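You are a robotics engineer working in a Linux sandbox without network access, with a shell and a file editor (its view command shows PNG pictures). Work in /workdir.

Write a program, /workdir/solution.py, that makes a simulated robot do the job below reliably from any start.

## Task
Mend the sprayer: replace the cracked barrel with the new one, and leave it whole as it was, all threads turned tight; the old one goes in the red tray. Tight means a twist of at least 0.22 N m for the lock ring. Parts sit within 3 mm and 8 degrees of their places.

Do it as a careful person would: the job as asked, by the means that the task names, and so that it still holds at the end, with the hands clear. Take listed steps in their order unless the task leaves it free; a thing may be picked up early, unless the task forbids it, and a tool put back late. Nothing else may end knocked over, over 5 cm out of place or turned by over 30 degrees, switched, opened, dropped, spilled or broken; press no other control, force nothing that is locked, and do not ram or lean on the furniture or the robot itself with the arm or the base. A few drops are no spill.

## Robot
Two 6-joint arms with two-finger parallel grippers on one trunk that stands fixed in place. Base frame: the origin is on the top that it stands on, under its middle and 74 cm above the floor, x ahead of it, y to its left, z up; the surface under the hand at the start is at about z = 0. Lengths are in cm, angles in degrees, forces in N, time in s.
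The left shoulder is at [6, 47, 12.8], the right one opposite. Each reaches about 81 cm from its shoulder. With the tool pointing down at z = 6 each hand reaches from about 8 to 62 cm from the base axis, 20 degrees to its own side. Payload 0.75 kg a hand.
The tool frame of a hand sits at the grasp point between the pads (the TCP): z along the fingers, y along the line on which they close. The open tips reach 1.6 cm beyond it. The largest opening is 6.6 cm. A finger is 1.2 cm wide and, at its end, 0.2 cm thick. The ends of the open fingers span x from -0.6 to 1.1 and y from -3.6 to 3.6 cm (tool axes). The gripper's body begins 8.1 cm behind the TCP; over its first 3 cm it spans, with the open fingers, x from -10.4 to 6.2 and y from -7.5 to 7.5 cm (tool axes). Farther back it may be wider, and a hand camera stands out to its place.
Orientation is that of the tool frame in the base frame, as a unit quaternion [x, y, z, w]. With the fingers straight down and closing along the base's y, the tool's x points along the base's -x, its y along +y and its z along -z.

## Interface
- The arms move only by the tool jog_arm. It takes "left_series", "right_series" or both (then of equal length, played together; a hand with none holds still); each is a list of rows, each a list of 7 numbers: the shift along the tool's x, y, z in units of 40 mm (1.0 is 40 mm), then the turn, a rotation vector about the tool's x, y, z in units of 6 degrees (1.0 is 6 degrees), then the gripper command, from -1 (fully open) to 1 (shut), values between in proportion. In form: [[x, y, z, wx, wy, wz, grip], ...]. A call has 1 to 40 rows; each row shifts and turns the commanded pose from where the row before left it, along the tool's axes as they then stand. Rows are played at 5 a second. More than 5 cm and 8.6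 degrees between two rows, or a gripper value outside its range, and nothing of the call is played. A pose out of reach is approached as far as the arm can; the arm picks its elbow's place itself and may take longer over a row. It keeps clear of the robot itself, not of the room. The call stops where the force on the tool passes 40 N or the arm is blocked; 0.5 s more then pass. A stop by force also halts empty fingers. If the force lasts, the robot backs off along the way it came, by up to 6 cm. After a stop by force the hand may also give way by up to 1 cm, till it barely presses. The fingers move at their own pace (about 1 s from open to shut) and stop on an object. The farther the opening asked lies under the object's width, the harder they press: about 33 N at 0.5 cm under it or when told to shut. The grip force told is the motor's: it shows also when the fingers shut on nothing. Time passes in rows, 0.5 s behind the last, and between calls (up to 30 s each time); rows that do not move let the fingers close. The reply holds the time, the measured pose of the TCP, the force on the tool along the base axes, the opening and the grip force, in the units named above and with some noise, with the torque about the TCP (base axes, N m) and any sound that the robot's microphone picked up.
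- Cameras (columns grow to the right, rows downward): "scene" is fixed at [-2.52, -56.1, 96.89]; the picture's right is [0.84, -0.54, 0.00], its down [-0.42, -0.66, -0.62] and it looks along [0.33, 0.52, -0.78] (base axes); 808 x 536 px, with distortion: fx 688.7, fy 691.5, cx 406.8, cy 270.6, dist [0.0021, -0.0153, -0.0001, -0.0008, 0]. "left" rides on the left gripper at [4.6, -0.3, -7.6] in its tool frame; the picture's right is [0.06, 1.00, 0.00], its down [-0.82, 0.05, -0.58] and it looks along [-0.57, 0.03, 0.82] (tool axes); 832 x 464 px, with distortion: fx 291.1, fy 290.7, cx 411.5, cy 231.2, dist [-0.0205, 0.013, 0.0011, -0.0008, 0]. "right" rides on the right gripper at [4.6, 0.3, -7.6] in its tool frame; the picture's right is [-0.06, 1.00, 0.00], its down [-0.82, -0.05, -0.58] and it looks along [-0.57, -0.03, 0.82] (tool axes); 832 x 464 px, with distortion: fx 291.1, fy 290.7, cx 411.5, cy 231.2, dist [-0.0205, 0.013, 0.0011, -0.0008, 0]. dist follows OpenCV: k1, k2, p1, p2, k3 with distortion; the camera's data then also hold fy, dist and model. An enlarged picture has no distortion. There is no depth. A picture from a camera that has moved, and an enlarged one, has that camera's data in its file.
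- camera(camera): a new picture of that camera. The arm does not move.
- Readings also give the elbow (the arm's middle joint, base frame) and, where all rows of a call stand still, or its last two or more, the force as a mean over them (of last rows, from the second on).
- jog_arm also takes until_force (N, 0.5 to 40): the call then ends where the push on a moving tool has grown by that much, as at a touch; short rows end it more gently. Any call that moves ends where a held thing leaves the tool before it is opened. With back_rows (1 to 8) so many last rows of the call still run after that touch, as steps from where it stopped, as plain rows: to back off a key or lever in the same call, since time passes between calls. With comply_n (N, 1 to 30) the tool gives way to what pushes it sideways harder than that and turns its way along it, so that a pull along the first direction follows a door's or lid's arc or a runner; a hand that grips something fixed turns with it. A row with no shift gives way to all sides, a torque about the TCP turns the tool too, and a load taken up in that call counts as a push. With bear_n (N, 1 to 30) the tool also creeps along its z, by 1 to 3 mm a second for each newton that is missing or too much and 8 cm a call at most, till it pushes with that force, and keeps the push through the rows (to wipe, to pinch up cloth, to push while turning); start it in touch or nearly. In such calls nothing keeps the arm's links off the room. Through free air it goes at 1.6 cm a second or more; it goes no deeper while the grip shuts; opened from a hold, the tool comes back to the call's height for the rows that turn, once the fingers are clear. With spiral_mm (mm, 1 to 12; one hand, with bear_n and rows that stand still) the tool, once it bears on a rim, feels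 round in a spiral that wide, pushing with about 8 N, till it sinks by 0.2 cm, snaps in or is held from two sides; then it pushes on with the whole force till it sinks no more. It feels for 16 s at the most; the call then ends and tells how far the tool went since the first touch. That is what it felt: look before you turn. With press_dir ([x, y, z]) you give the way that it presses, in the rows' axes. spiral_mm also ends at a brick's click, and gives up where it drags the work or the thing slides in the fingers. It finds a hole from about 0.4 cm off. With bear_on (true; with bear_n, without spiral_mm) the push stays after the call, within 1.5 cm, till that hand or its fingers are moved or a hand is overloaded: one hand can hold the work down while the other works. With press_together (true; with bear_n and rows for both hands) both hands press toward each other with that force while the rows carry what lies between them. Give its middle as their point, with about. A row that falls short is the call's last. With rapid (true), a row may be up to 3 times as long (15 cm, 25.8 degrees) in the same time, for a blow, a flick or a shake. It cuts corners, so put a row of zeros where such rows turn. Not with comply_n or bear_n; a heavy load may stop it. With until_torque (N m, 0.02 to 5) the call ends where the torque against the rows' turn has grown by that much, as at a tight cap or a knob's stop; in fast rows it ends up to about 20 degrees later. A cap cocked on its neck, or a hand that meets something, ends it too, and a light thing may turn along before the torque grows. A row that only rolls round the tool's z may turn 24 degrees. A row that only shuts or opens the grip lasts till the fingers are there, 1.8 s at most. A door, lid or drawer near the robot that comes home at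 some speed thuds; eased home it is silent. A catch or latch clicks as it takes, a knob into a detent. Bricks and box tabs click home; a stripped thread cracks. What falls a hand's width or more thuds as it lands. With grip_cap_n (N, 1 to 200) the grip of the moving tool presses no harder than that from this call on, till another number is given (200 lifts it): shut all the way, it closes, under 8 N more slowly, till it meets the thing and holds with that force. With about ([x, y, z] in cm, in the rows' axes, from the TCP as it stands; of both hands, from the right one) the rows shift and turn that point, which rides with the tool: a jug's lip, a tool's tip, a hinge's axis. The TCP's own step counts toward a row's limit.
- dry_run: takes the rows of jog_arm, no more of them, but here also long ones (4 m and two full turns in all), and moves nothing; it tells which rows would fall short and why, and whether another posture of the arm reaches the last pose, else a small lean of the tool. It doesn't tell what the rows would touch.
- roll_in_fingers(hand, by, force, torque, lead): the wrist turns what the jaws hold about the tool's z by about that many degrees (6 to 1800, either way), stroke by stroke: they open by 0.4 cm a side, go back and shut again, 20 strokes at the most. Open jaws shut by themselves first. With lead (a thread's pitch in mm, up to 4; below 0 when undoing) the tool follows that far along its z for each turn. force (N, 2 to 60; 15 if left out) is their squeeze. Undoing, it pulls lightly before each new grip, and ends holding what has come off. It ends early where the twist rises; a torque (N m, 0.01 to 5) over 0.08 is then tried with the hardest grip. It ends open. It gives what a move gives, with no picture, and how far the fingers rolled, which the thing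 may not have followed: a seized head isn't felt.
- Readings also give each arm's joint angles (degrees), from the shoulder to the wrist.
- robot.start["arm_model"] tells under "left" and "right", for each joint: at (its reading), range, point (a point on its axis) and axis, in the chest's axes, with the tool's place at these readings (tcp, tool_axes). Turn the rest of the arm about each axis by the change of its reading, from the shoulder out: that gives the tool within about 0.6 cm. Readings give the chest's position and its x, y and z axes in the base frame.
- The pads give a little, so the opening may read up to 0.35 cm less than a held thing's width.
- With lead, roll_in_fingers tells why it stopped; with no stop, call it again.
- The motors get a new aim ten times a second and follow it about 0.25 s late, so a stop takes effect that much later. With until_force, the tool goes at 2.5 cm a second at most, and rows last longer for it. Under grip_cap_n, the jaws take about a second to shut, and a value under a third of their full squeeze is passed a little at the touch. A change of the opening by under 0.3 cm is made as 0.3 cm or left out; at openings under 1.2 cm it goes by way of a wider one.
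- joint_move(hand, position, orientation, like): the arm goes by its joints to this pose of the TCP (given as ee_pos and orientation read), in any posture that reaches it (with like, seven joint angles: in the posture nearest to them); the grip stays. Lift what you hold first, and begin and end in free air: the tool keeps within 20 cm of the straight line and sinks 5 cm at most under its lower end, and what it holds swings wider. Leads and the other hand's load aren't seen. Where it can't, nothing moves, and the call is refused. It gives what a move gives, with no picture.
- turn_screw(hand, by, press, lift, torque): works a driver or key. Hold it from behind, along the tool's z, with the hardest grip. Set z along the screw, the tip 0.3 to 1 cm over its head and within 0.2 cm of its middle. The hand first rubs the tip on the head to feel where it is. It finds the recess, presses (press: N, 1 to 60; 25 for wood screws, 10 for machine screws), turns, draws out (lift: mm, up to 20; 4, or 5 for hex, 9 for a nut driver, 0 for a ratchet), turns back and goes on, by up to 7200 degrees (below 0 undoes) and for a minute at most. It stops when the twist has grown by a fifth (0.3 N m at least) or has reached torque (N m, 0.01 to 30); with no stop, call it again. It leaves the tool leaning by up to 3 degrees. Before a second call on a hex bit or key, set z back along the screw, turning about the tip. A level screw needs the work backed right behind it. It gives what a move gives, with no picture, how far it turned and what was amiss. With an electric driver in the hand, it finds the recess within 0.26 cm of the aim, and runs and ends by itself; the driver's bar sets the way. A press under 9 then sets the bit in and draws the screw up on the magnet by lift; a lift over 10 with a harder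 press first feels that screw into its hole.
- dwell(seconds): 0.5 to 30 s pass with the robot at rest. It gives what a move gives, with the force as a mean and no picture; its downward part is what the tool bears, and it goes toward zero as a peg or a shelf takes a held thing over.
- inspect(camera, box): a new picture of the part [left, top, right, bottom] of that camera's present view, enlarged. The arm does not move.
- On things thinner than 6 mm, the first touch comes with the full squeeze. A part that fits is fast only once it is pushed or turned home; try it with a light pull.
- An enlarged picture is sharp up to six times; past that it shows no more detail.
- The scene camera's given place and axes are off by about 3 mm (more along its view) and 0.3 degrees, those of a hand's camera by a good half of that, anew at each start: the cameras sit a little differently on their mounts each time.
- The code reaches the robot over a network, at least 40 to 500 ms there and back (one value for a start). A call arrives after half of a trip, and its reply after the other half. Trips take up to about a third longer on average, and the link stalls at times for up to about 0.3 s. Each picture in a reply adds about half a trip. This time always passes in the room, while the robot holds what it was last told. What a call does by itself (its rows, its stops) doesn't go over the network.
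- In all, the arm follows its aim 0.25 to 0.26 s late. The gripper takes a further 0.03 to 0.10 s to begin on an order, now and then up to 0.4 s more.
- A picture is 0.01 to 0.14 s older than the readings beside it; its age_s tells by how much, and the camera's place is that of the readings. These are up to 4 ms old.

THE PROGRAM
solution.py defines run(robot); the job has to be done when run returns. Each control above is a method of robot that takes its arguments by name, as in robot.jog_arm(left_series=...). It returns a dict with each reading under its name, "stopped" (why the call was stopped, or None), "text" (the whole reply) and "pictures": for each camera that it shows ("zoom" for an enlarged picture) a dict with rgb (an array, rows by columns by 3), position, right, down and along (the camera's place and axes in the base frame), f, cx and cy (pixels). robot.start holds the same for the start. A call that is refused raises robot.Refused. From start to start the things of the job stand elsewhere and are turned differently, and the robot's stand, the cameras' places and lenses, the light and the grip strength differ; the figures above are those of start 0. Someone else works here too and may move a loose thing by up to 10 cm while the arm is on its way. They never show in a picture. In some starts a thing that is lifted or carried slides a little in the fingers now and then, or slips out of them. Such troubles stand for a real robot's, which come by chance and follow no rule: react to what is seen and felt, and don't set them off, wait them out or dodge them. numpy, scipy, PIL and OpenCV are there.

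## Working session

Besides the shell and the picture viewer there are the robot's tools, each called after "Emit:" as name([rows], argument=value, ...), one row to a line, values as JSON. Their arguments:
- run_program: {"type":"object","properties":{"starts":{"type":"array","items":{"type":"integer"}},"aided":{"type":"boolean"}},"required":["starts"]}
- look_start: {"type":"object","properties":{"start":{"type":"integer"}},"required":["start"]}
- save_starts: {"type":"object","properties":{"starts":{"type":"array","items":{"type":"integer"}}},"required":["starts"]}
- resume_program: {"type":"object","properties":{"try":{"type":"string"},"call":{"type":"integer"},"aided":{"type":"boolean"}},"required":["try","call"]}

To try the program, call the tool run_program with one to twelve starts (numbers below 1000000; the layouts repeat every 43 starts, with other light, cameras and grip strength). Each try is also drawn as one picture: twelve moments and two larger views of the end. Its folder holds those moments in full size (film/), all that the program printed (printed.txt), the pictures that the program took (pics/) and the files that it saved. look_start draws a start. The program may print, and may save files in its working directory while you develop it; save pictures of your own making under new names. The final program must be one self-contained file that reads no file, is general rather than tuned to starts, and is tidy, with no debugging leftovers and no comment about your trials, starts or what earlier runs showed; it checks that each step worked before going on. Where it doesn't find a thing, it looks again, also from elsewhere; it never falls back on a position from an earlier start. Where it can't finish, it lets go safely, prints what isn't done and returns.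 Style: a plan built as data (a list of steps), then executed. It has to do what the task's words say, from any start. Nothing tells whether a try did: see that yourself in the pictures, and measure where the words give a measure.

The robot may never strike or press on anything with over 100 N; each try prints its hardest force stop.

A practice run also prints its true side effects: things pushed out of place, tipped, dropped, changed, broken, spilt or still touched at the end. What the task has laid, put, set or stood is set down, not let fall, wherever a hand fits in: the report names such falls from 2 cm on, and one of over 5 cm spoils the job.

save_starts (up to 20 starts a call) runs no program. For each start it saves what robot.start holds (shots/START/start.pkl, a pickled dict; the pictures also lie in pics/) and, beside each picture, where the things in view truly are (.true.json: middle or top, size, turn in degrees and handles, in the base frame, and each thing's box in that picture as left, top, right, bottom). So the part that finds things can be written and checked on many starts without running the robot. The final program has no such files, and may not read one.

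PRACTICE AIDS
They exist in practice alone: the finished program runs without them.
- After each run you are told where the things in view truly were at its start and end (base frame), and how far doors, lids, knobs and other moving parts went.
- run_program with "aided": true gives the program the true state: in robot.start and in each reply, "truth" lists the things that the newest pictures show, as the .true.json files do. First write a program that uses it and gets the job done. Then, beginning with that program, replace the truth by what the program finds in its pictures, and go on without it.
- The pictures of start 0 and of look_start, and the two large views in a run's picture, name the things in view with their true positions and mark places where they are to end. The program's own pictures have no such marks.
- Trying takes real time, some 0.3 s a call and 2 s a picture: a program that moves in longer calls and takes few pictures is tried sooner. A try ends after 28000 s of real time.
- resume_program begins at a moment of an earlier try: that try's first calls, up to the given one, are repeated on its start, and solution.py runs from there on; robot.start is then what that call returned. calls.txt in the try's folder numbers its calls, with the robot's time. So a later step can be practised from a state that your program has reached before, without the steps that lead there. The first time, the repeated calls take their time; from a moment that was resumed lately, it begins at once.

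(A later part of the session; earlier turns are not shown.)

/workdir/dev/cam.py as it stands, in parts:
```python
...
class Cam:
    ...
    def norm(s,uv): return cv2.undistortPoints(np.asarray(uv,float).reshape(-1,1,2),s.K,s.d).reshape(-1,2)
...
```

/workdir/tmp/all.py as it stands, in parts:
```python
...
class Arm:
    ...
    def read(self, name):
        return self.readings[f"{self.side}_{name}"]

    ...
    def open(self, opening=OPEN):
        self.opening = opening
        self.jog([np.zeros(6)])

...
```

```bash
cd /workdir; for s in 047_start258 047_start260 047_start266 045_start236; do echo "== $s"; cat runs/$s/printed.txt | grep -v '^done' | head -8; grep -n -B14 -A8 'left the tool' runs/$s/trace.txt | cut -c1-200 | head -34; done
```

```text
== 047_start258
DROPPED lock ring step 6 [28.11 12.7  20.51]
unscrew the lock ring: dropped
unscrew the lock ring: the left arm was stopped: stopped in row 5 (left hand): the held thing left the tool; the commanded pose is now the measured one
165-129  259.8  unscrew
166-129  259.8   look_for lock ring
167-129  259.8    hold_sprayer
168-130  264.8    travel L <[28.22 12.61 21.86] y121 t179.6> off [-0.19  0.72  0.49] 0.7 q [-57.   8.  81.   1.  90.   2.]
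169-131  264.8    locate sprayer m0.74 q0.74 s0.91 [28.21 12.67  7.82] y-74.4 t0.2 TRUE [28.2, 12.6, 7.9] y-74 t0
170-131  264.8    spot lock ring 15.2 q0.97 h15.22 t1; q0.95 h15.27 t1; q0.94 h15.33 t1; q0.43 h17.10 t2; TRUE [28.1, 12.7, 16.5] y64 t0
171-131  264.8   grip_in_sprayer lock ring -150
172-131  264.8    hold_sprayer
173-132  271.2    travel L <[28.16 12.78 21.8 ] y-27 t179.8> off [-0.01 -0.27 -0.01] 0.4 q [-57.  10.  80.   0.  91. 150.]
174-133  271.2    locate sprayer m0.95 q0.95 s0.87 [28.34 12.55  7.82] y-74.2 t0.4 TRUE [28.2, 12.6, 7.9] y-74 t0
175-135  273.3    locate sprayer m0.93 q0.93 s0.88 [28.34 12.59  7.82] y-74.3 t0.5 TRUE [28.2, 12.6, 7.9] y-74 t0
176-137  277.0    settle L 1 calls off [-0.03  0.01  0.1 ] 0.3
177-138  278.9    shut L [200] None [28.22 12.74 17.2 ] w5.38 F[ 2.8 -3.5  8. ] tw0.01 q6 150.0
178-139  281.6   roll L [-30 3.00] False [27.17 11.93 17.21] w5.26 F[-4.9  2.1  0.5] tw-0.53 q6 123.0
179:140  283.7      NOTE jog_arm ['stopped in row 5 (left hand): the held thing left the tool; the commanded pose is now the measured one']
180:140  283.7    TROUBLE the left arm was stopped: stopped in row 5 (left hand): the held thing left the tool; the commanded pose is now the measured one
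181:140  283.7  PRINT unscrew the lock ring: the left arm was stopped: stopped in row 5 (left hand): the held thing left the tool; the commanded pose is now the measured one
182-140  283.7  recover
183-141  285.5   open L [] None [28.27 13.05 17.18] w6.59 F[-1.6  2.7 -2.1] tw0.02 q6 56.0
184-142  288.7  === STEP 6 unscrew the lock ring real 596 s
185-142  288.7  unscrew
186-142  288.7   look_for lock ring
187-142  288.7   grip_in_sprayer lock ring -150
188-142  288.7    hold_sprayer
189-143  292.5    travel L <[28.24 12.72 21.8 ] y-27 t179.5> off [ 0.15 -0.5  -0.45] 0.5 q [-57.  11.  79.   0.  90. 150.]
== 047_start260
unscrew the lock ring: the left arm was stopped: stopped in row 5 (left hand): the held thing left the tool; the commanded pose is now the measured one
DROPPED new barrel step 8 [35.59 18.66 18.85]
put in the new barrel: dropped
116- 88  164.4     open L [5.68] None [20.08 23.06  8.54] w5.70 F[-1.   3.  -1.3] tw0.06 q6 0.9
117- 90  166.6     locate plunger m0.99 q0.99 s1.00 [19.98 22.93  4.25] y-60.2 t0.2 TRUE [20.0, 22.9, 4.5] y-105 t0
118- 90  166.6  PRINT done: take out the plunger
119- 90  166.6  === STEP 6 unscrew the lock ring real 365 s
120- 90  166.6  unscrew
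121- 90  166.6   look_for lock ring
122- 90  166.6   grip_in_sprayer lock ring -150
123- 90  166.6    hold_sprayer
124- 91  171.1    travel L <[38.86 20.69 21.8 ] y-9 t179.8> off [-0.25  0.03  0.61] 0.8 q [-38.  11.  76.  -1.  92. 151.]
125- 92  171.1    locate sprayer m0.92 q0.92 s0.92 [38.97 20.53  7.83] y-77.6 t0.8 TRUE [38.8, 20.1, 7.9] y-77 t0
126- 94  172.8    locate sprayer m0.92 q0.92 s0.86 [38.95 20.56  7.86] y-77.5 t0.7 TRUE [38.8, 20.1, 7.9] y-77 t0
127- 96  175.6    settle L 1 calls off [-0.02 -0.08 -0.02] 0.2
128- 97  176.9    shut L [200] None [38.83 20.59 16.48] w5.30 F[ 2.9 -1.9  7.7] tw-0.03 q6 150.1
129- 98  179.5   roll L [-30 3.00] False [38.02 19.61 16.44] w5.26 F[-3.1  0.4  3.9] tw-0.58 q6 123.7
130: 99  181.5      NOTE jog_arm ['stopped in row 5 (left hand): the held thing left the tool; the commanded pose is now the measured one']
131: 99  181.5    TROUBLE the left arm was stopped: stopped in row 5 (left hand): the held thing left the tool; the commanded pose is now the measured one
132: 99  181.5  PRINT unscrew the lock ring: the left arm was stopped: stopped in row 5 (left hand): the held thing left the tool; the commanded pose is now the measured one
133- 99  181.5  recover
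134-101  184.6   open L [] None [39.28 21.36 16.64] w6.56 F[ 4.8 -3.8  2.3] tw-0.04 q6 61.6
135-102  187.8  === STEP 6 unscrew the lock ring real 413 s
136-102  187.8  unscrew
137-102  187.8   look_for lock ring
138-102  187.8   grip_in_sprayer lock ring -150
139-102  187.8    hold_sprayer
140-103  191.1    travel L <[38.82 20.7  21.8 ] y-9 t179.3> off [ 0.25 -0.21 -0.53] 1.0 q [-39.  13.  76.   0.  91. 150.]
== 047_start266
DROPPED lock ring step 6 [21.84  8.62 20.63]
unscrew the lock ring: dropped
unscrew the lock ring: the left arm was stopped: stopped in row 8 (left hand): the held thing left the tool; the commanded pose is now the measured one
unscrew the lock ring: the left hand's camera doesn't find the sprayer
167-129  251.7  unscrew
168-129  251.7   look_for lock ring
169-129  251.7    hold_sprayer
170-130  256.9    travel L <[21.93  8.44 21.89] y105 t179.5> off [-0.1   0.43  0.4 ] 0.8 q [-68.  10.  78.   1.  92.   7.]
171-131  256.9    locate sprayer m0.67 q0.67 s0.91 [21.97  8.33  7.85] y-90.2 t0.1 TRUE [22.3, 8.7, 7.9] y-90 t0
172-131  256.9    spot lock ring 15.2 q0.98 h15.37 t2; q0.96 h15.41 t2; q0.93 h15.47 t2; q0.43 h17.36 t2; TRUE [22.3, 8.9, 16.5] y46 t0
173-131  256.9   grip_in_sprayer lock ring -150
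174-131  256.9    hold_sprayer
175-132  262.6    travel L <[21.95  8.46 21.8 ] y-37 t179.9> off [ 0.01 -0.19 -0.08] 0.1 q [-68.  12.  77.   0.  91. 150.]
176-133  262.6    locate sprayer m0.94 q0.94 s0.88 [21.97  8.46  7.85] y-90.3 t0.5 TRUE [22.3, 8.7, 7.9] y-90 t0
177-135  264.2    locate sprayer m0.93 q0.93 s0.85 [21.93  8.46  7.87] y-90.3 t0.3 TRUE [22.3, 8.7, 7.9] y-90 t0
178-137  267.1    settle L 1 calls off [0.01 0.04 0.19] 0.4
179-138  268.8    shut L [200] None [21.79  8.62 17.31] w5.32 F[-0.2 -0.5  5. ] tw-0.02 q6 149.4
180-139  271.4   roll L [-30 3.00] False [20.51  8.01 17.29] w5.21 F[-3.9  2.5  0.4] tw-0.90 q6 124.9
181:140  274.0      NOTE jog_arm ['stopped in row 8 (left hand): the held thing left the tool; the commanded pose is now the measured one']
182:140  274.0    TROUBLE the left arm was stopped: stopped in row 8 (left hand): the held thing left the tool; the commanded pose is now the measured one
183:140  274.0  PRINT unscrew the lock ring: the left arm was stopped: stopped in row 8 (left hand): the held thing left the tool; the commanded pose is now the measured one
184-140  274.0  recover
185-142  277.2   open L [] None [21.81  9.05 17.61] w6.58 F[2.7 1.1 2.8] tw0.01 q6 13.4
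186-143  280.2  === STEP 6 unscrew the lock ring real 607 s
187-143  280.2  unscrew
188-143  280.2   look_for lock ring
189-143  280.2   grip_in_sprayer lock ring -150
190-143  280.2    hold_sprayer
191-144  284.8    travel L <[21.89  8.61 21.8 ] y-37 t179.7> off [-0.07 -0.28 -0.48] 0.8 q [-68.  12.  78.   0.  91. 149.]
== 045_start236
bring the new barrel within reach: the left arm was stopped: stopped in row 6 (left hand): the held thing left the tool; the commanded pose is now the measured one
unscrew the lock ring: the left arm was stopped: stopped in row 8 (left hand): the held thing left the tool; the commanded pose is now the measured one
unscrew the lock ring: the lock ring is nowhere to be seen
unscrew the lock ring: the lock ring is nowhere to be seen
unscrew the lock ring: the lock ring is nowhere to be seen
unscrew the lock ring: the lock ring is nowhere to be seen
unscrew the lock ring: the lock ring is nowhere to be seen
not done: unscrew the lock ring; put the cracked barrel in the red tray; put in the new barrel; put on the lock ring; turn the lock ring tight; put in the plunger; put on the dosing cup; slide the sprayer back and see that it is whole; see that the cracked barrel is still in the tray; take the hands clear
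29- 13   30.0  work place <[10.  5.  0.] y-88 t0.0> back 45.0 45.0
30- 13   30.0  PRINT done: choose a place to work
31- 13   30.0  === STEP 2 bring the new barrel within reach real 80 s
32- 13   30.0  bring new barrel
33- 13   30.0   take_for new barrel <bound method Handling.parking of <<run_path>.Job object at 0x7f197aafde80>>
34- 13   30.0    pick_up L new barrel <[38.72 -8.37 -0.73] y-60 t0.0> <[-0.2   0.   11.14] y180 t155.0>
35- 14   35.8     travel R <[ 29. -47.  33.] y180 t180.0> off [ 0.16  0.13 -0.16] 0.7 q [ -0. -21.  92.   1. 109.  -0.]
36- 15   40.0     travel L <[37.14 -5.63 16.76] y120 t155.0> off [ 0.09  0.29 -0.2 ] 1.5 q [-59.  37.  50.   1.  69.   1.]
37- 16   40.0     locate new barrel m0.98 q1.00 s1.00 [37.71 -9.15  5.02] y-60.1 t0.5 TRUE [37.8, -8.3, 5.3] y67 t0
38- 17   40.0     locate new barrel m0.99 q1.00 s1.00 [37.7  -9.14  5.03] y-60.1 t0.4 TRUE [37.8, -8.3, 5.3] y67 t0
39- 19   43.4     settle L 1 calls off [ 0.06 -0.   -0.  ] 0.1
40- 20   43.4     locate new barrel m1.00 q1.00 s1.00 [37.67 -9.11  5.14] y-60.1 t0.4 TRUE [37.8, -8.3, 5.3] y67 t0
41- 22   46.3     settle L 1 calls off [-0.02 -0.09 -0.03] 0.1
42- 23   47.7     shut L [200] None [37.64 -9.2  10.99] w2.85 F[-8.5 15.1  0. ] tw-0.06 q6 -0.7
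43: 24   49.8       NOTE jog_arm ['stopped in row 6 (left hand): the held thing left the tool; the commanded pose is now the measured one']
44: 24   49.8     TROUBLE the left arm was stopped: stopped in row 6 (left hand): the held thing left the tool; the commanded pose is now the measured one
45: 24   49.8  PRINT bring the new barrel within reach: the left arm was stopped: stopped in row 6 (left hand): the held thing left the tool; the commanded pose is now the measured one
46- 24   49.8  recover
47- 25   51.4   open L [] None [37.45 -8.99 14.34] w6.59 F[-5.1  8.2 -2.7] tw-0.02 q6 -0.7
48- 27   54.2   open R [] None [ 29.02 -46.92  32.79] w6.59 F[ 0.4 -0.5  0.6] tw0.02 q6 -0.4
49- 27   54.2   find sprayer
50- 28   58.5    travel L <[29. 47. 33.] y180 t180.0> off [-0.2   0.69  0.06] 2.4 q [  4. -22.  92.  -2. 109.   3.]
51- 29   61.1    travel R <[ 16.66 -27.11  27.  ] y-118 t180.0> off [ 0.09  0.05 -0.24] 0.9 q [ 62. -24. 106.  -1.  99.   0.]
52- 30   61.1    locate sprayer m0.95 q0.96 s1.00 [ 22.68 -16.88   7.93] y-88.3 t0.7 TRUE [22.5, -16.4, 7.9] y-88 t0
53- 30   61.1    errors R [ 0.04 -0.01 -0.13 -3.18  0.11  0.34]
--
172-133  249.8    travel L <[ 8.94  4.89 21.8 ] y-55 t179.2> off [ 0.02 -0.14 -0.03] 0.2 q [-86.  12.  76.   1.  91. 149.]
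173-134  249.8    locate sprayer m0.97 q0.97 s0.90 [9.06 4.66 7.72] y-87.5 t0.9 TRUE [9.1, 5.1, 7.9] y-87 t0
174-136  251.4    locate sprayer m0.95 q0.95 s0.89 [9.02 4.68 7.75] y-87.6 t0.8 TRUE [9.1, 5.1, 7.9] y-88 t0
175-138  254.6    settle L 1 calls off [0.02 0.07 0.22] 0.3
176-139  256.3    shut L [200] None [ 8.87  4.93 17.07] w5.38 F[ 0.5 -0.6  6.2] tw0.01 q6 147.9
177-140  258.9   roll L [-30 3.00] False [ 8.85  4.89 17.08] w5.38 F[-0.6  2.3  4.2] tw-0.09 q6 118.6
178-141  263.1   roll L [-250 14.00] False [ 9.02  4.87 17.18] w5.38 F[1.1 4.3 5.1] tw-0.08 q6 -131.5
179-141  263.1   ring_comes_off
```

```bash
cd /workdir; cat src/g_arm.py; cat src/c_parts.py
```

```text
# ---------------------------------------------------------------- moving an arm

JOINT_DOUBT = vec(0.6, 0.6, 0.8, 1.5, 1.5, 3.5)  # how far a joint may be off its reading
JOINT_PLAY = vec(0.12, 0.48, 0.4, 0.1, 0.16, 0.12)  # how far it trails its command
FAST, BRISK, SLOW, CREEP = 4.0, 2.5, 1.2, 0.4  # cm a row


class Trouble(Exception):
    """Something didn't go as meant."""


class Arm:
    """One arm. Its joints are truly off their readings by `errors`, which it learns from what its
    camera sees; all poses given to it and by it are true ones. `slack` is where each joint stands
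    in its play, `hold` the pose of `load` in the tool's axes, and `misses` the poses where a pick failed."""

    def __init__(self, robot, side, readings):
        self.robot, self.side, self.readings = robot, side, readings
        self.shoulder = SHOULDERS[side]
        self.errors, self.doubt = np.zeros(6), np.diag(JOINT_DOUBT ** 2)
        self.slack = np.zeros(6)
        self.opening = OPEN
        self.load, self.hold, self.misses = None, None, []
        self.mount_error = None
        self.camera_view(robot.start["pictures"][side])

    def read(self, name):
        return self.readings[f"{self.side}_{name}"]

    @property
    def posture(self):
        return np.delete(self.read("joint angles"), 2) * MIRRORS[self.side] + self.errors

    @property
    def pose_as_read(self):
        return Pose(self.read("ee_pos"), Rotation.from_quat(self.read("orientation")).as_matrix())

    @property
    def pose(self):
        error = tool_at(self.side, self.posture - self.errors).inverse() @ tool_at(self.side, self.posture)
        return self.pose_as_read @ error

    @property
    def load_pose(self):
        return self.pose @ self.hold

    @property
    def holds_part(self):
        return isinstance(self.load, Part) and self.read("grip_width") > 0.5

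    @property
    def twist(self):
        """The torque that the hand feels against a positive roll."""
        return -float(np.dot(self.read("moment"), self.pose.axis))

    def reach_to(self, points):
        return np.linalg.norm((points - self.shoulder)[..., :2], axis=-1)

    def balls(self, postures, opening=None):
        load = []
        if isinstance(self.load, Part):
            load = np.c_[self.hold(self.load.balls[:, :3]), self.load.balls[:, 3]]
        opening = self.read("grip_width") if opening is None else opening
        return arm_balls(self.side, postures, opening, load)

    def camera_view(self, picture):
        """A picture of this hand's camera, taken just now, with the camera in its true place."""
        view = View(picture, self.pose_as_read.inverse())
        if self.mount_error is None and self.load is None:
            self.mount_error = mount_error(view, self.read("grip_width"))
        view.pose = self.pose @ view.pose.shifted(0 if self.mount_error is None else self.mount_error)
        return view

    def learn(self, seen, true, doubts):
        """Correct the joint errors by a pose that was seen and is known within `doubts`.
        Returns the change that this makes to everything that the hand's camera saw."""
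        def offset(a, b):
            return np.r_[b.p - a.p, turn_of(b.R @ a.R.T)]

        before, posture = self.pose, self.posture
        relative = tool_at(self.side, posture).inverse() @ seen
        slope = np.array([offset(seen, tool_at(self.side, posture + e) @ relative) for e in np.eye(6)]).T
        doubt = self.doubt + np.diag((0.15 * JOINT_DOUBT) ** 2)
        gain = doubt @ slope.T @ np.linalg.inv(slope @ doubt @ slope.T + np.diag(np.square(doubts)))
        self.errors = self.errors + gain @ offset(seen, true)
        self.doubt = doubt - gain @ slope @ doubt
        return self.pose @ before.inverse()

    def jog(self, steps, **options):
        """Play steps (shift and turn, in the tool's axes). Returns whether a torque stop that was asked for came."""
        grip = 1 - 2 * self.opening / OPEN
        rows = [[*map(float, np.divide(step, (4, 4, 4, 6, 6, 6))), grip] for step in steps]
        for first in range(0, len(rows), 40):
            before = self.posture
            try:
                reply = self.robot.jog_arm(**{f"{self.side}_series": rows[first:first + 40]}, **options)
            except self.robot.Refused as refusal:
                raise Trouble(f"a move of the {self.side} arm was refused: {refusal}")
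            self.readings.update(reply)
            moved, stopped = self.posture - before, reply["stopped"]
            self.slack = np.where(np.abs(moved) > 0.15, np.sign(moved) * JOINT_PLAY, self.slack)
            if stopped and "until_torque" in options and "torque" in stopped:
                return True
            if stopped:
                raise Trouble(f"the {self.side} arm was stopped: {stopped}")
            if "out of reach" in reply["text"]:
                break
        return False

    def glide(self, path, pace):
        """Go through a row of poses, the first being where the hand is, easing in and out."""
        gaps = map(Pose.gap, path, path[1:])
        efforts = np.cumsum([0] + [max(shift / pace, angle / 7.5, 1e-4) for shift, angle in gaps])
        count = int(efforts[-1] + 2.6) if efforts[-1] > 0.5 else 1
        speeds = np.minimum(1, 0.4 * np.minimum(np.arange(count) + 1, count - np.arange(count)))
        marks = np.interp(efforts[-1] * np.cumsum(speeds) / speeds.sum(), efforts, np.arange(len(path)))
        poses = path[:1] + [path[int(mark)].toward(path[int(np.ceil(mark))], mark % 1) for mark in marks]
        steps = [a.inverse() @ b for a, b in zip(poses, poses[1:])]
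        self.jog([np.r_[step.p, turn_of(step.R)] for step in steps])

    def pass_through(self, postures, pace):
        self.glide([tool_at(self.side, posture - self.errors) for posture in postures], pace)

    def follow(self, corners, pace):
        """Go by straight lines between postures."""
        self.pass_through(along_corners(corners), pace)
        self.slack = np.sign(corners[-1] - corners[-2]) * JOINT_PLAY

    def move(self, goal, pace=SLOW):
        """Go straight to a pose nearby. Joints that turn back first take up their play."""
        start, end = (posture_for(self.side, pose) for pose in (self.pose, goal))
        if start is None or end is None:
            return self.glide([self.pose, goal], pace)
        change = end - start
        take_up = (np.abs(change) > 0.3 * JOINT_PLAY) * (np.sign(change) * JOINT_PLAY - self.slack)
        self.slack = (self.slack + change + take_up).clip(-JOINT_PLAY, JOINT_PLAY)
        self.pass_through([start, start + take_up, end + take_up], pace)

    def settle(self, goal, within):
        """Go to a pose, and go on correcting till the soft joints have got the load's foot, or the fingers, there."""
        tip = self.hold.p if self.holds_part else np.zeros(3)
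        for _ in range(4):
            miss = length((goal(tip) - self.pose(tip)) * (1, 1, 0.6))
            if miss < within and self.pose.gap(goal)[1] < 0.4 + 4 * within:
                return
            self.move(goal)

    def roll(self, angle, rate=20.0, **options):
        count = max(1, int(np.ceil(abs(angle) / rate)))
        return self.jog([(0, 0, 0, 0, 0, angle / count)] * count, **options)

    def bear(self, force, seconds, way, roll=0.0):
        """Creep one way for so long, pushing no harder than `force`. Returns how far the hand went."""
        start, steps = self.pose, np.zeros((int(5 * seconds), 6))
        steps[:2, 5] = roll / 2
        self.jog(steps, bear_n=force, press_dir=(way @ start.R).tolist())
        return float((self.pose.p - start.p) @ way)

    def creep(self, way, depth, force):
        """Go one way till something holds the hand back, by about `depth` at the most."""
        self.move(self.pose.shifted(0.35 * way))
        while depth > 0:
            seconds = np.clip(1.0 + depth / (0.4 * force), 1.2, 4.0)
            gone = self.bear(force, seconds, way)
            depth -= gone
            if gone < 0.08 * force * seconds:
                return

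    def open(self, opening=OPEN):
        self.opening = opening
        self.jog([np.zeros(6)])

    def shut(self, force):
        self.opening = 0.0
        self.jog([np.zeros(6)] * 2, grip_cap_n=force)

    def grips(self, width):
        return abs(self.read("grip_width") - width) < 0.3

PAINTS = {  # tones (see View), counted from the table's
    "table": (0.0, 0.0, 0.0),
    "cream": (0.08, 0.05, -0.08),
    "frosted": (0.04, -0.02, -0.05),
    "white": (0.17, -0.02, 0.0),
    "black": (-0.47, 0.04, -0.02),
    "orange": (-0.06, 0.72, -0.38),
    "yellow": (0.0, 0.1, -1.0),
    "brass": (-0.16, 0.27, -0.8),
    "blue": (-0.25, -0.26, 0.4),
    "brown": (-0.33, 0.26, -0.36),
    "maroon": (-0.4, 0.3, 0.0),
    "red": (-0.18, 0.9, 0.0),
    "hollow": (0.0, 0.0, 0.0),  # a bore may show any tone
}
PAD = vec(0.15, 0, 0.8)  # where the fingers take a part, in the tool's axes
PAINT_NAMES = list(PAINTS)
PAINT_TONES = np.array(list(PAINTS.values()))
HOLLOW = PAINT_NAMES.index("hollow")


class Thing:
    """Something on the table. Its shape stands on the origin of its own frame."""

    convincing = 0.8  # the merit of a fit that needs no second try

    def __init__(self, name, shape, paint, height, radius, yaws=(0,)):
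        self.name, self.shape, self.paint, self.yaws = name, shape, paint, yaws
        self.height, self.radius, self.middle = height, radius, height / 2 * UP

    def ways_to_rest(self, x, y):
        return [standing(x, y, yaw) for yaw in self.yaws]

    def guesses(self, pose):
        """The poses to start from for a thing that was last seen in this one."""
        return [pose.turned(angle) for angle in (0, 8, -8, 18, -18)]

    def second_guesses(self, pose, eye):
        return []


class Part(Thing):
    """A round part of the pump. `seat` is the height of its foot in the sprayer, `mouth` that of the rim
    it goes past, and `gate` that at which the fit gets close, if it is lower. In its seat it is seen to lean
    by less than `askew`. `holds` gives, for each lean of the fingers from its axis, the height at which
    they take it. `width` is the opening read when it is held."""

    convincing = 0.86

    def __init__(self, name, shape, paint, height, seat, mouth, holds, width, squeeze, gate=None, askew=6.0):
        super().__init__(name, shape, paint, height, max(solid.ra for solid in shape))
        self.seat, self.mouth, self.holds, self.width, self.squeeze = seat, mouth, holds, width, squeeze
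        self.gate, self.askew = gate or mouth, askew
        ends = min(0.7 * self.radius, height / 2)
        self.balls = np.array([(0, 0, z, self.radius) for z in np.linspace(ends, height - ends, 4)])

    def grasp(self, lean=0, roll=0):
        """The tool's pose in the part's frame."""
        R = pointing(0, 90 - lean, roll)
        return Pose(self.holds[lean] * UP - R @ PAD, R)

    def hold_after(self, grasp):
        """Its pose in the tool's axes once the fingers have shut, which turns it square to them."""
        R = swing(grasp.R[:, 1], grasp.R[:, 1] * (1, 1, 0)) @ grasp.R
        return Pose(grasp(PAD) - R @ PAD, R).inverse()

    def level(self, tilt):
        """The height of its middle as it stands on the table or lies there, maybe propped on something."""
        propped = max(self.height / 2 * abs(np.cos(np.radians(tilt))) - 0.3, 0)
        return (self.radius + self.width / 2) / 2 + propped if 45 < abs(tilt) < 135 else self.height / 2

    def resting(self, x, y, tilt=0.0, yaw=0.0):
        """On the table with its middle over (x, y): upright, lying (tilt 90) or upside down."""
        R = spin(yaw) @ turn([0, tilt, 0])
        return Pose(vec(x, y, self.level(tilt)) - R @ self.middle, R)

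    def ways_to_rest(self, x, y):
        lying = [self.resting(x, y, 90, yaw) for yaw in np.arange(0, 360, 22.5)]
        return [self.resting(x, y), self.resting(x, y, 180)] + lying

    def guesses(self, pose):
        return [pose]

    def second_guesses(self, pose, eye):
        """Poses on the table that look much like this one from `eye`, either way round: gloss can mislead a fit."""
        middle, ways = pose(self.middle), [pose.R]
        ray = middle - eye
        if 45 < pose.tilt < 135 and self.height > 4 * self.radius:  # one end may be propped up
            ways += [turn(angle * unit(np.cross(ray, pose.axis))) @ pose.R for angle in (-16, 16)]
        ways = [Pose(middle - R @ self.middle, R) for way in ways for R in (way, way @ turn([0, 180, 0]))]
        ways = [way.shifted(ray * (self.level(way.tilt) - middle[2]) / min(ray[2], -1)) for way in ways]
        return [way.shifted(spin(137 * k) @ (0.3 * np.sqrt(k), 0, 0)) for k in range(12) for way in ways]


def bore(height, radius):
    return lathe("hollow", (height - 0.02, radius), (height + 0.02, radius))


def barrel(name, paint):
    shape = (lathe("maroon", (0, 1.33), (0.3, 1.33))
             + lathe(paint, (0.3, 1.44), (8.55, 1.44), (8.55, 1.95), (8.85, 1.95), (8.85, 1.5), (10.6, 1.5))
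             + bore(10.6, 1.1))
    holds = {0: 10.1, 15: 10.25, 25: 10.35, 45: 5.0, 55: 5.2, 65: 5.5, 75: 5.8, 90: 5.0, 125: 5.0}
    return Part(name, shape, paint, 10.6, seat=7.3, mouth=15.8, holds=holds, width=2.75, squeeze=200)


OLD_BARREL = barrel("cracked barrel", "brown")
NEW_BARREL = barrel("new barrel", "blue")
RING = Part("lock ring",
            lathe("black", (0, 2.72), (1.8, 2.72), (1.8, 2.05), (2.6, 2.05)) + bore(0, 2.17) + bore(2.6, 1.53),
            "black", 2.6, seat=14.6, mouth=17.9, holds={0: 1.25, 35: 1.2, 55: 1.2, 90: 1.0, 125: 1.0, 145: 1.0},
            width=5.25, squeeze=200)
PLUNGER = Part("plunger",
               lathe("orange", (0, 1.05), (0.65, 1.05)) + lathe("cream", (0.65, 0.47), (7.1, 0.47))
               + lathe("orange", (7.1, 1.42), (8.65, 1.42), (9.0, 1.27)), "orange", 9.0,
               seat=10.9, mouth=17.9, holds={0: 8.2, 45: 8.0, 55: 8.0, 65: 8.0, 75: 8.0, 90: 8.0, 125: 7.9},
               width=2.68, squeeze=200)
CUP = Part("dosing cup",
           lathe("frosted", (0, 2.5), (4.1, 2.19)) + lathe("white", (4.1, 2.19), (4.11, 2.19)) + bore(0, 2.35),
           "white", 4.1, seat=16.5, mouth=19.9, holds={0: 1.9, 35: 2.0, 45: 2.0, 55: 2.0, 90: 2.0, 125: 2.0, 135: 2.0},
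           width=4.65, squeeze=10, gate=17.2, askew=2.8)
ASSEMBLED = [OLD_BARREL, RING, PLUNGER, CUP]

# The sprayer's handle points along its x.
HANDLE_BAR = vec(8.85, 0.0, 9.3)
HANDLE = [
    Cone((2.6, 0, 13.55), (7.65, 0, 13.55), 0.8, 0.8, "black"),
    Cone((7.65, 0, 13.45), (8.75, 0, 12.25), 0.8, 0.8, "black"),
    Cone((8.85, 0, 6.0), (8.85, 0, 12.25), 0.8, 0.8, "black"),
]
BODY = (lathe("black", (0, 4.9), (0.65, 4.9))
        + lathe("cream", (0.65, 5.3), (9.4, 5.3), (10.6, 5.03), (11.6, 3.9), (12.5, 2.6))
        + lathe("black", (12.5, 2.83), (14.4, 2.83), (14.4, 2.1), (15.8, 2.1))
        + [Block((4.56, -0.7, 14.3), (7.86, 0.7, 14.76), "orange"),
           Cone((-2.6, 0, 13.55), (-7.6, 0, 13.55), 0.51, 0.51, "black"),
           Cone((-7.6, 0, 13.55), (-8.9, 0, 13.55), 0.64, 0.64, "brass"),
           Cone((-8.9, 0, 13.55), (-9.75, 0, 13.55), 0.64, 0.23, "brass"),
           Cone((0, -2.7, 13.5), (0, -3.5, 13.5), 0.45, 0.45, "yellow"),
           Cone((0, -3.5, 13.5), (0, -3.9, 13.5), 0.72, 0.72, "yellow")])
SPRAYER = Thing("sprayer", BODY + HANDLE, "black", 24.0, 5.3, yaws=range(0, 360, 20))
TRAY = Thing("red tray",
             [Block((-5, -6, 0), (5, 6, 2.4), "red"), Block((-3.5, -7.5, 0), (3.5, 7.5, 2.4), "red")]
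             + [Cone((x, y, 0), (x, y, 2.4), 1.5, 1.5, "red") for x in (-3.5, 3.5) for y in (-6, 6)],
             "red", 2.4, 5.0, yaws=range(0, 180, 15))
TRAY_FLOOR = 0.4
HANDLE_WIDTH = 1.4
FACET = 30  # the barrels have twelve sides, and a corner toward the handle
THREAD_PITCH, THREAD_TURN = 0.3, 720
```

```bash
cd /workdir; cat > tmp/rollstat.py <<'E'
import glob,re,numpy as np
for f in sorted(glob.glob('runs/0[34][0-9]_start*/trace.txt')):
    if int(f[5:8])<35: continue
    L=open(f).read().split('\n'); n=0
    for i,l in enumerate(L):
        if 'roll L [-30 3.00]' in l:
            n+=1
            P=lambda s: np.array(list(map(float,re.search(r'(?:None|False|True) \[([^\]]*)\]',s)[1].split())))
            tw=float(re.search(r'tw(\S+)',l)[1])
            try: d=P(l)-P(L[i-1])
            except Exception: continue
            nxt=L[i+1]
            if n==1 or abs(tw)>0.25:
                try: d2=(P(nxt)-P(L[i-1])).round(1); t2=re.search(r'tw(\S+)',nxt)[1]
                except Exception: d2=nxt[20:90]; t2=''
                print(f[5:-10],n,'tw',tw,'d %.1f'%np.linalg.norm(d[:2]),re.search(r' w(\S+)',l)[1],'then',d2,t2)
E
python3 tmp/rollstat.py
```

```text
035_start27 1 tw -0.06 d 0.1 5.27 then [-0.2 -0.2  0.1] -0.05
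035_start55 1 tw -0.07 d 0.1 5.25 then [-0.3  0.   0.2] -0.14
035_start58 1 tw -0.0 d 0.2 5.22 then [-0.1 -0.1  0.1] -0.04
035_start59 1 tw -0.08 d 0.0 5.24 then [ 0.  -0.   0.1] -0.06
035_start63 1 tw -0.06 d 0.1 5.24 then [-0.4  0.   0.2] -0.03
035_start64 1 tw -0.06 d 0.1 5.37 then [ 0.2 -0.   0.2] -0.05
035_start66 1 tw -0.09 d 0.0 5.32 then [-0.2 -0.1  0.2] -0.07
035_start67 1 tw -0.06 d 0.0 5.24 then [0.1 0.  0.2] -0.05
035_start68 1 tw -0.08 d 0.5 5.35 then [-0.5  0.   0.2] -0.01
035_start69 1 tw -0.05 d 1.0 5.28 then [-1.1 -0.   0.2] -0.10
035_start70 1 tw -0.07 d 0.4 5.22 then [-0.3 -0.2  0.2] -0.10
035_start73 1 tw -0.07 d 0.7 5.22 then [-0.6  0.   0.2] -0.06
036_start106 1 tw -0.05 d 0.2 5.23 then [-0.2 -0.1  0.2] -0.05
036_start107 1 tw -0.05 d 0.0 5.36 then [-0.3  0.   0.2] -0.00
036_start108 1 tw -0.0 d 0.0 5.35 then [0.1 0.  0.1] -0.14
036_start109 1 tw -0.05 d 0.0 5.31 then [-0.1 -0.1  0.2] -0.04
036_start110 1 tw -0.08 d 0.1 5.23 then [-0.1  0.   0.1] -0.08
036_start111 1 tw -0.06 d 0.5 5.34 then [-0.6  0.   0.2] -0.03
036_start112 1 tw -0.06 d 0.3 5.24 then [-0.5 -0.1  0.2] -0.03
036_start113 1 tw -0.04 d 0.0 5.24 then [-0.   0.   0.2] -0.09
036_start114 1 tw -0.08 d 0.2 5.24 then [-0.3 -0.   0.2] -0.13
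036_start115 1 tw -0.1 d 0.3 5.38 then [ 0.  -0.   0.2] -0.08
036_start116 1 tw -0.06 d 0.0 5.24 then [-0.  -0.1  0.1] -0.01
036_start117 1 tw -0.1 d 0.2 5.40 then [-0.1 -0.1  0.1] -0.07
037_start109 1 tw -0.09 d 0.0 5.31 then [-0.2 -0.1  0.2] -0.06
037_start152 1 tw -0.06 d 0.0 5.33 then [-0.1 -0.   0.2] -0.04
037_start160 1 tw -0.08 d 0.0 5.38 then [0.  0.  0.1] -0.06
037_start174 1 tw -0.07 d 0.1 5.28 then [-0.1 -0.2  0.2] -0.08
037_start176 1 tw -0.08 d 0.0 5.37 then [ 0.  -0.   0.2] -0.06
037_start177 1 tw -0.03 d 0.7 5.33 then [-0.6 -0.4  0.2] -0.08
037_start178 1 tw -0.09 d 0.3 5.39 then [-0.1 -0.2  0.1] -0.05
037_start180 1 tw -0.09 d 0.0 5.28 then [-0.1 -0.   0.1] -0.05
037_start181 1 tw -0.11 d 0.2 5.24 then [-0.1 -0.1  0.2] -0.09
037_start182 1 tw -0.06 d 0.1 5.28 then [-0.3 -0.1  0.2] -0.05
037_start189 1 tw -0.07 d 0.1 5.38 then [-0.1 -0.1  0.2] -0.08
037_start191 1 tw -0.1 d 0.2 5.23 then [-0.2 -0.2  0.1] -0.07
043_start215 1 tw -0.08 d 0.1 5.24 then [0.  0.  0.1] -0.07
043_start216 1 tw -0.08 d 0.3 5.33 then [-0.5 -0.4  0.2] -0.06
043_start217 1 tw -0.05 d 0.1 5.24 then [-0.1 -0.2  0.2] -0.09
043_start218 1 tw -0.07 d 0.4 5.24 then [-0.2 -0.   0.1] -0.06
043_start219 1 tw -0.08 d 0.1 5.24 then [-0.3 -0.1  0.2] -0.03
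043_start220 1 tw -0.05 d 0.2 5.36 then [-0.2 -0.1  0.2] -0.03
043_start221 1 tw -0.01 d 0.2 5.22 then [-0.5 -0.   0.2] 0.00
043_start222 1 tw -0.1 d 0.0 5.24 then [0.  0.  0.2] -0.09
043_start223 1 tw -0.03 d 0.2 5.30 then [-0.4 -0.1  0.2] -0.03
043_start224 1 tw -0.09 d 0.1 5.24 then [-0.2 -0.4  0.2] -0.05
043_start225 1 tw -0.05 d 0.0 5.22 then [-0.1 -0.   0.2] -0.02
043_start226 1 tw -0.08 d 0.0 5.39 then [-0.1  0.   0.1] -0.12
044_start222 1 tw -0.07 d 0.0 5.24 then [-0.   0.   0.2] -0.10
045_start227 1 tw -0.08 d 0.2 5.25 then [-0.2  0.2  0.2] -0.04
045_start228 1 tw -0.08 d 1.1 5.22 then [-0.9 -0.6  0.2] -0.05
045_start229 1 tw -0.08 d 0.6 5.39 then [-0.6 -0.2  0.1] -0.03
045_start230 1 tw -0.06 d 0.1 5.40 then [-0.2 -0.   0.2] -0.06
045_start231 1 tw -0.06 d 0.0 5.30 then [0.  0.  0.1] -0.01
045_start232 1 tw -0.07 d 0.1 5.40 then [-0.1 -0.1  0.2] -0.06
045_start233 1 tw -0.04 d 0.1 5.24 then [-0.1 -0.1  0.2] -0.06
045_start234 1 tw -0.07 d 0.7 5.22 then [-0.5 -0.4  0.2] -0.07
045_start235 1 tw -0.08 d 0.0 5.38 then [0.1 0.  0.2] -0.07
045_start236 1 tw -0.06 d 0.4 5.23 then [-0.2  0.1  0.2] -0.02
045_start242 1 tw -0.04 d 0.2 5.23 then [-0.3 -0.2  0.2] -0.09
045_start245 1 tw -0.04 d 0.0 5.22 then [-0.1 -0.   0.2] -0.02
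046_start236 1 tw -0.04 d 0.2 5.26 then [-0.3 -0.1  0.1] -0.03
047_start258 1 tw -0.08 d 0.1 5.23 then [-0.2 -0.1  0.2] -0.06
047_start258 4 tw -0.53 d 1.3 5.26 then  jog_arm ['stopped in row 5 (left hand): the held thing left the tool; 
047_start259 1 tw -0.11 d 0.5 5.38 then [-0.4 -0.3  0.2] -0.05
047_start260 1 tw -0.58 d 1.3 5.26 then  jog_arm ['stopped in row 5 (left hand): the held thing left the tool; 
047_start261 1 tw -0.03 d 0.2 5.24 then [-0.3 -0.2  0.2] -0.01
047_start262 1 tw -0.03 d 0.2 5.29 then [-0.  -0.1  0.2] -0.10
047_start263 1 tw -0.06 d 0.4 5.32 then [-0.4 -0.4  0.2] -0.09
047_start264 1 tw -0.04 d 0.6 5.24 then [-0.1 -0.   0.1] -0.03
047_start265 1 tw -0.09 d 0.7 5.24 then [-0.7 -0.3  0.2] -0.03
047_start266 1 tw -0.07 d 0.0 5.32 then [0.  0.  0.2] -0.03
047_start266 4 tw -0.9 d 1.4 5.21 then  jog_arm ['stopped in row 8 (left hand): the held thing left the tool; 
047_start267 1 tw -0.09 d 0.1 5.22 then [-0.2 -0.1  0.2] -0.09
047_start268 1 tw -0.07 d 0.0 5.22 then [-0.1  0.   0.2] -0.01
047_start269 1 tw -0.05 d 0.0 5.36 then [-0.1 -0.   0.2] -0.08
```

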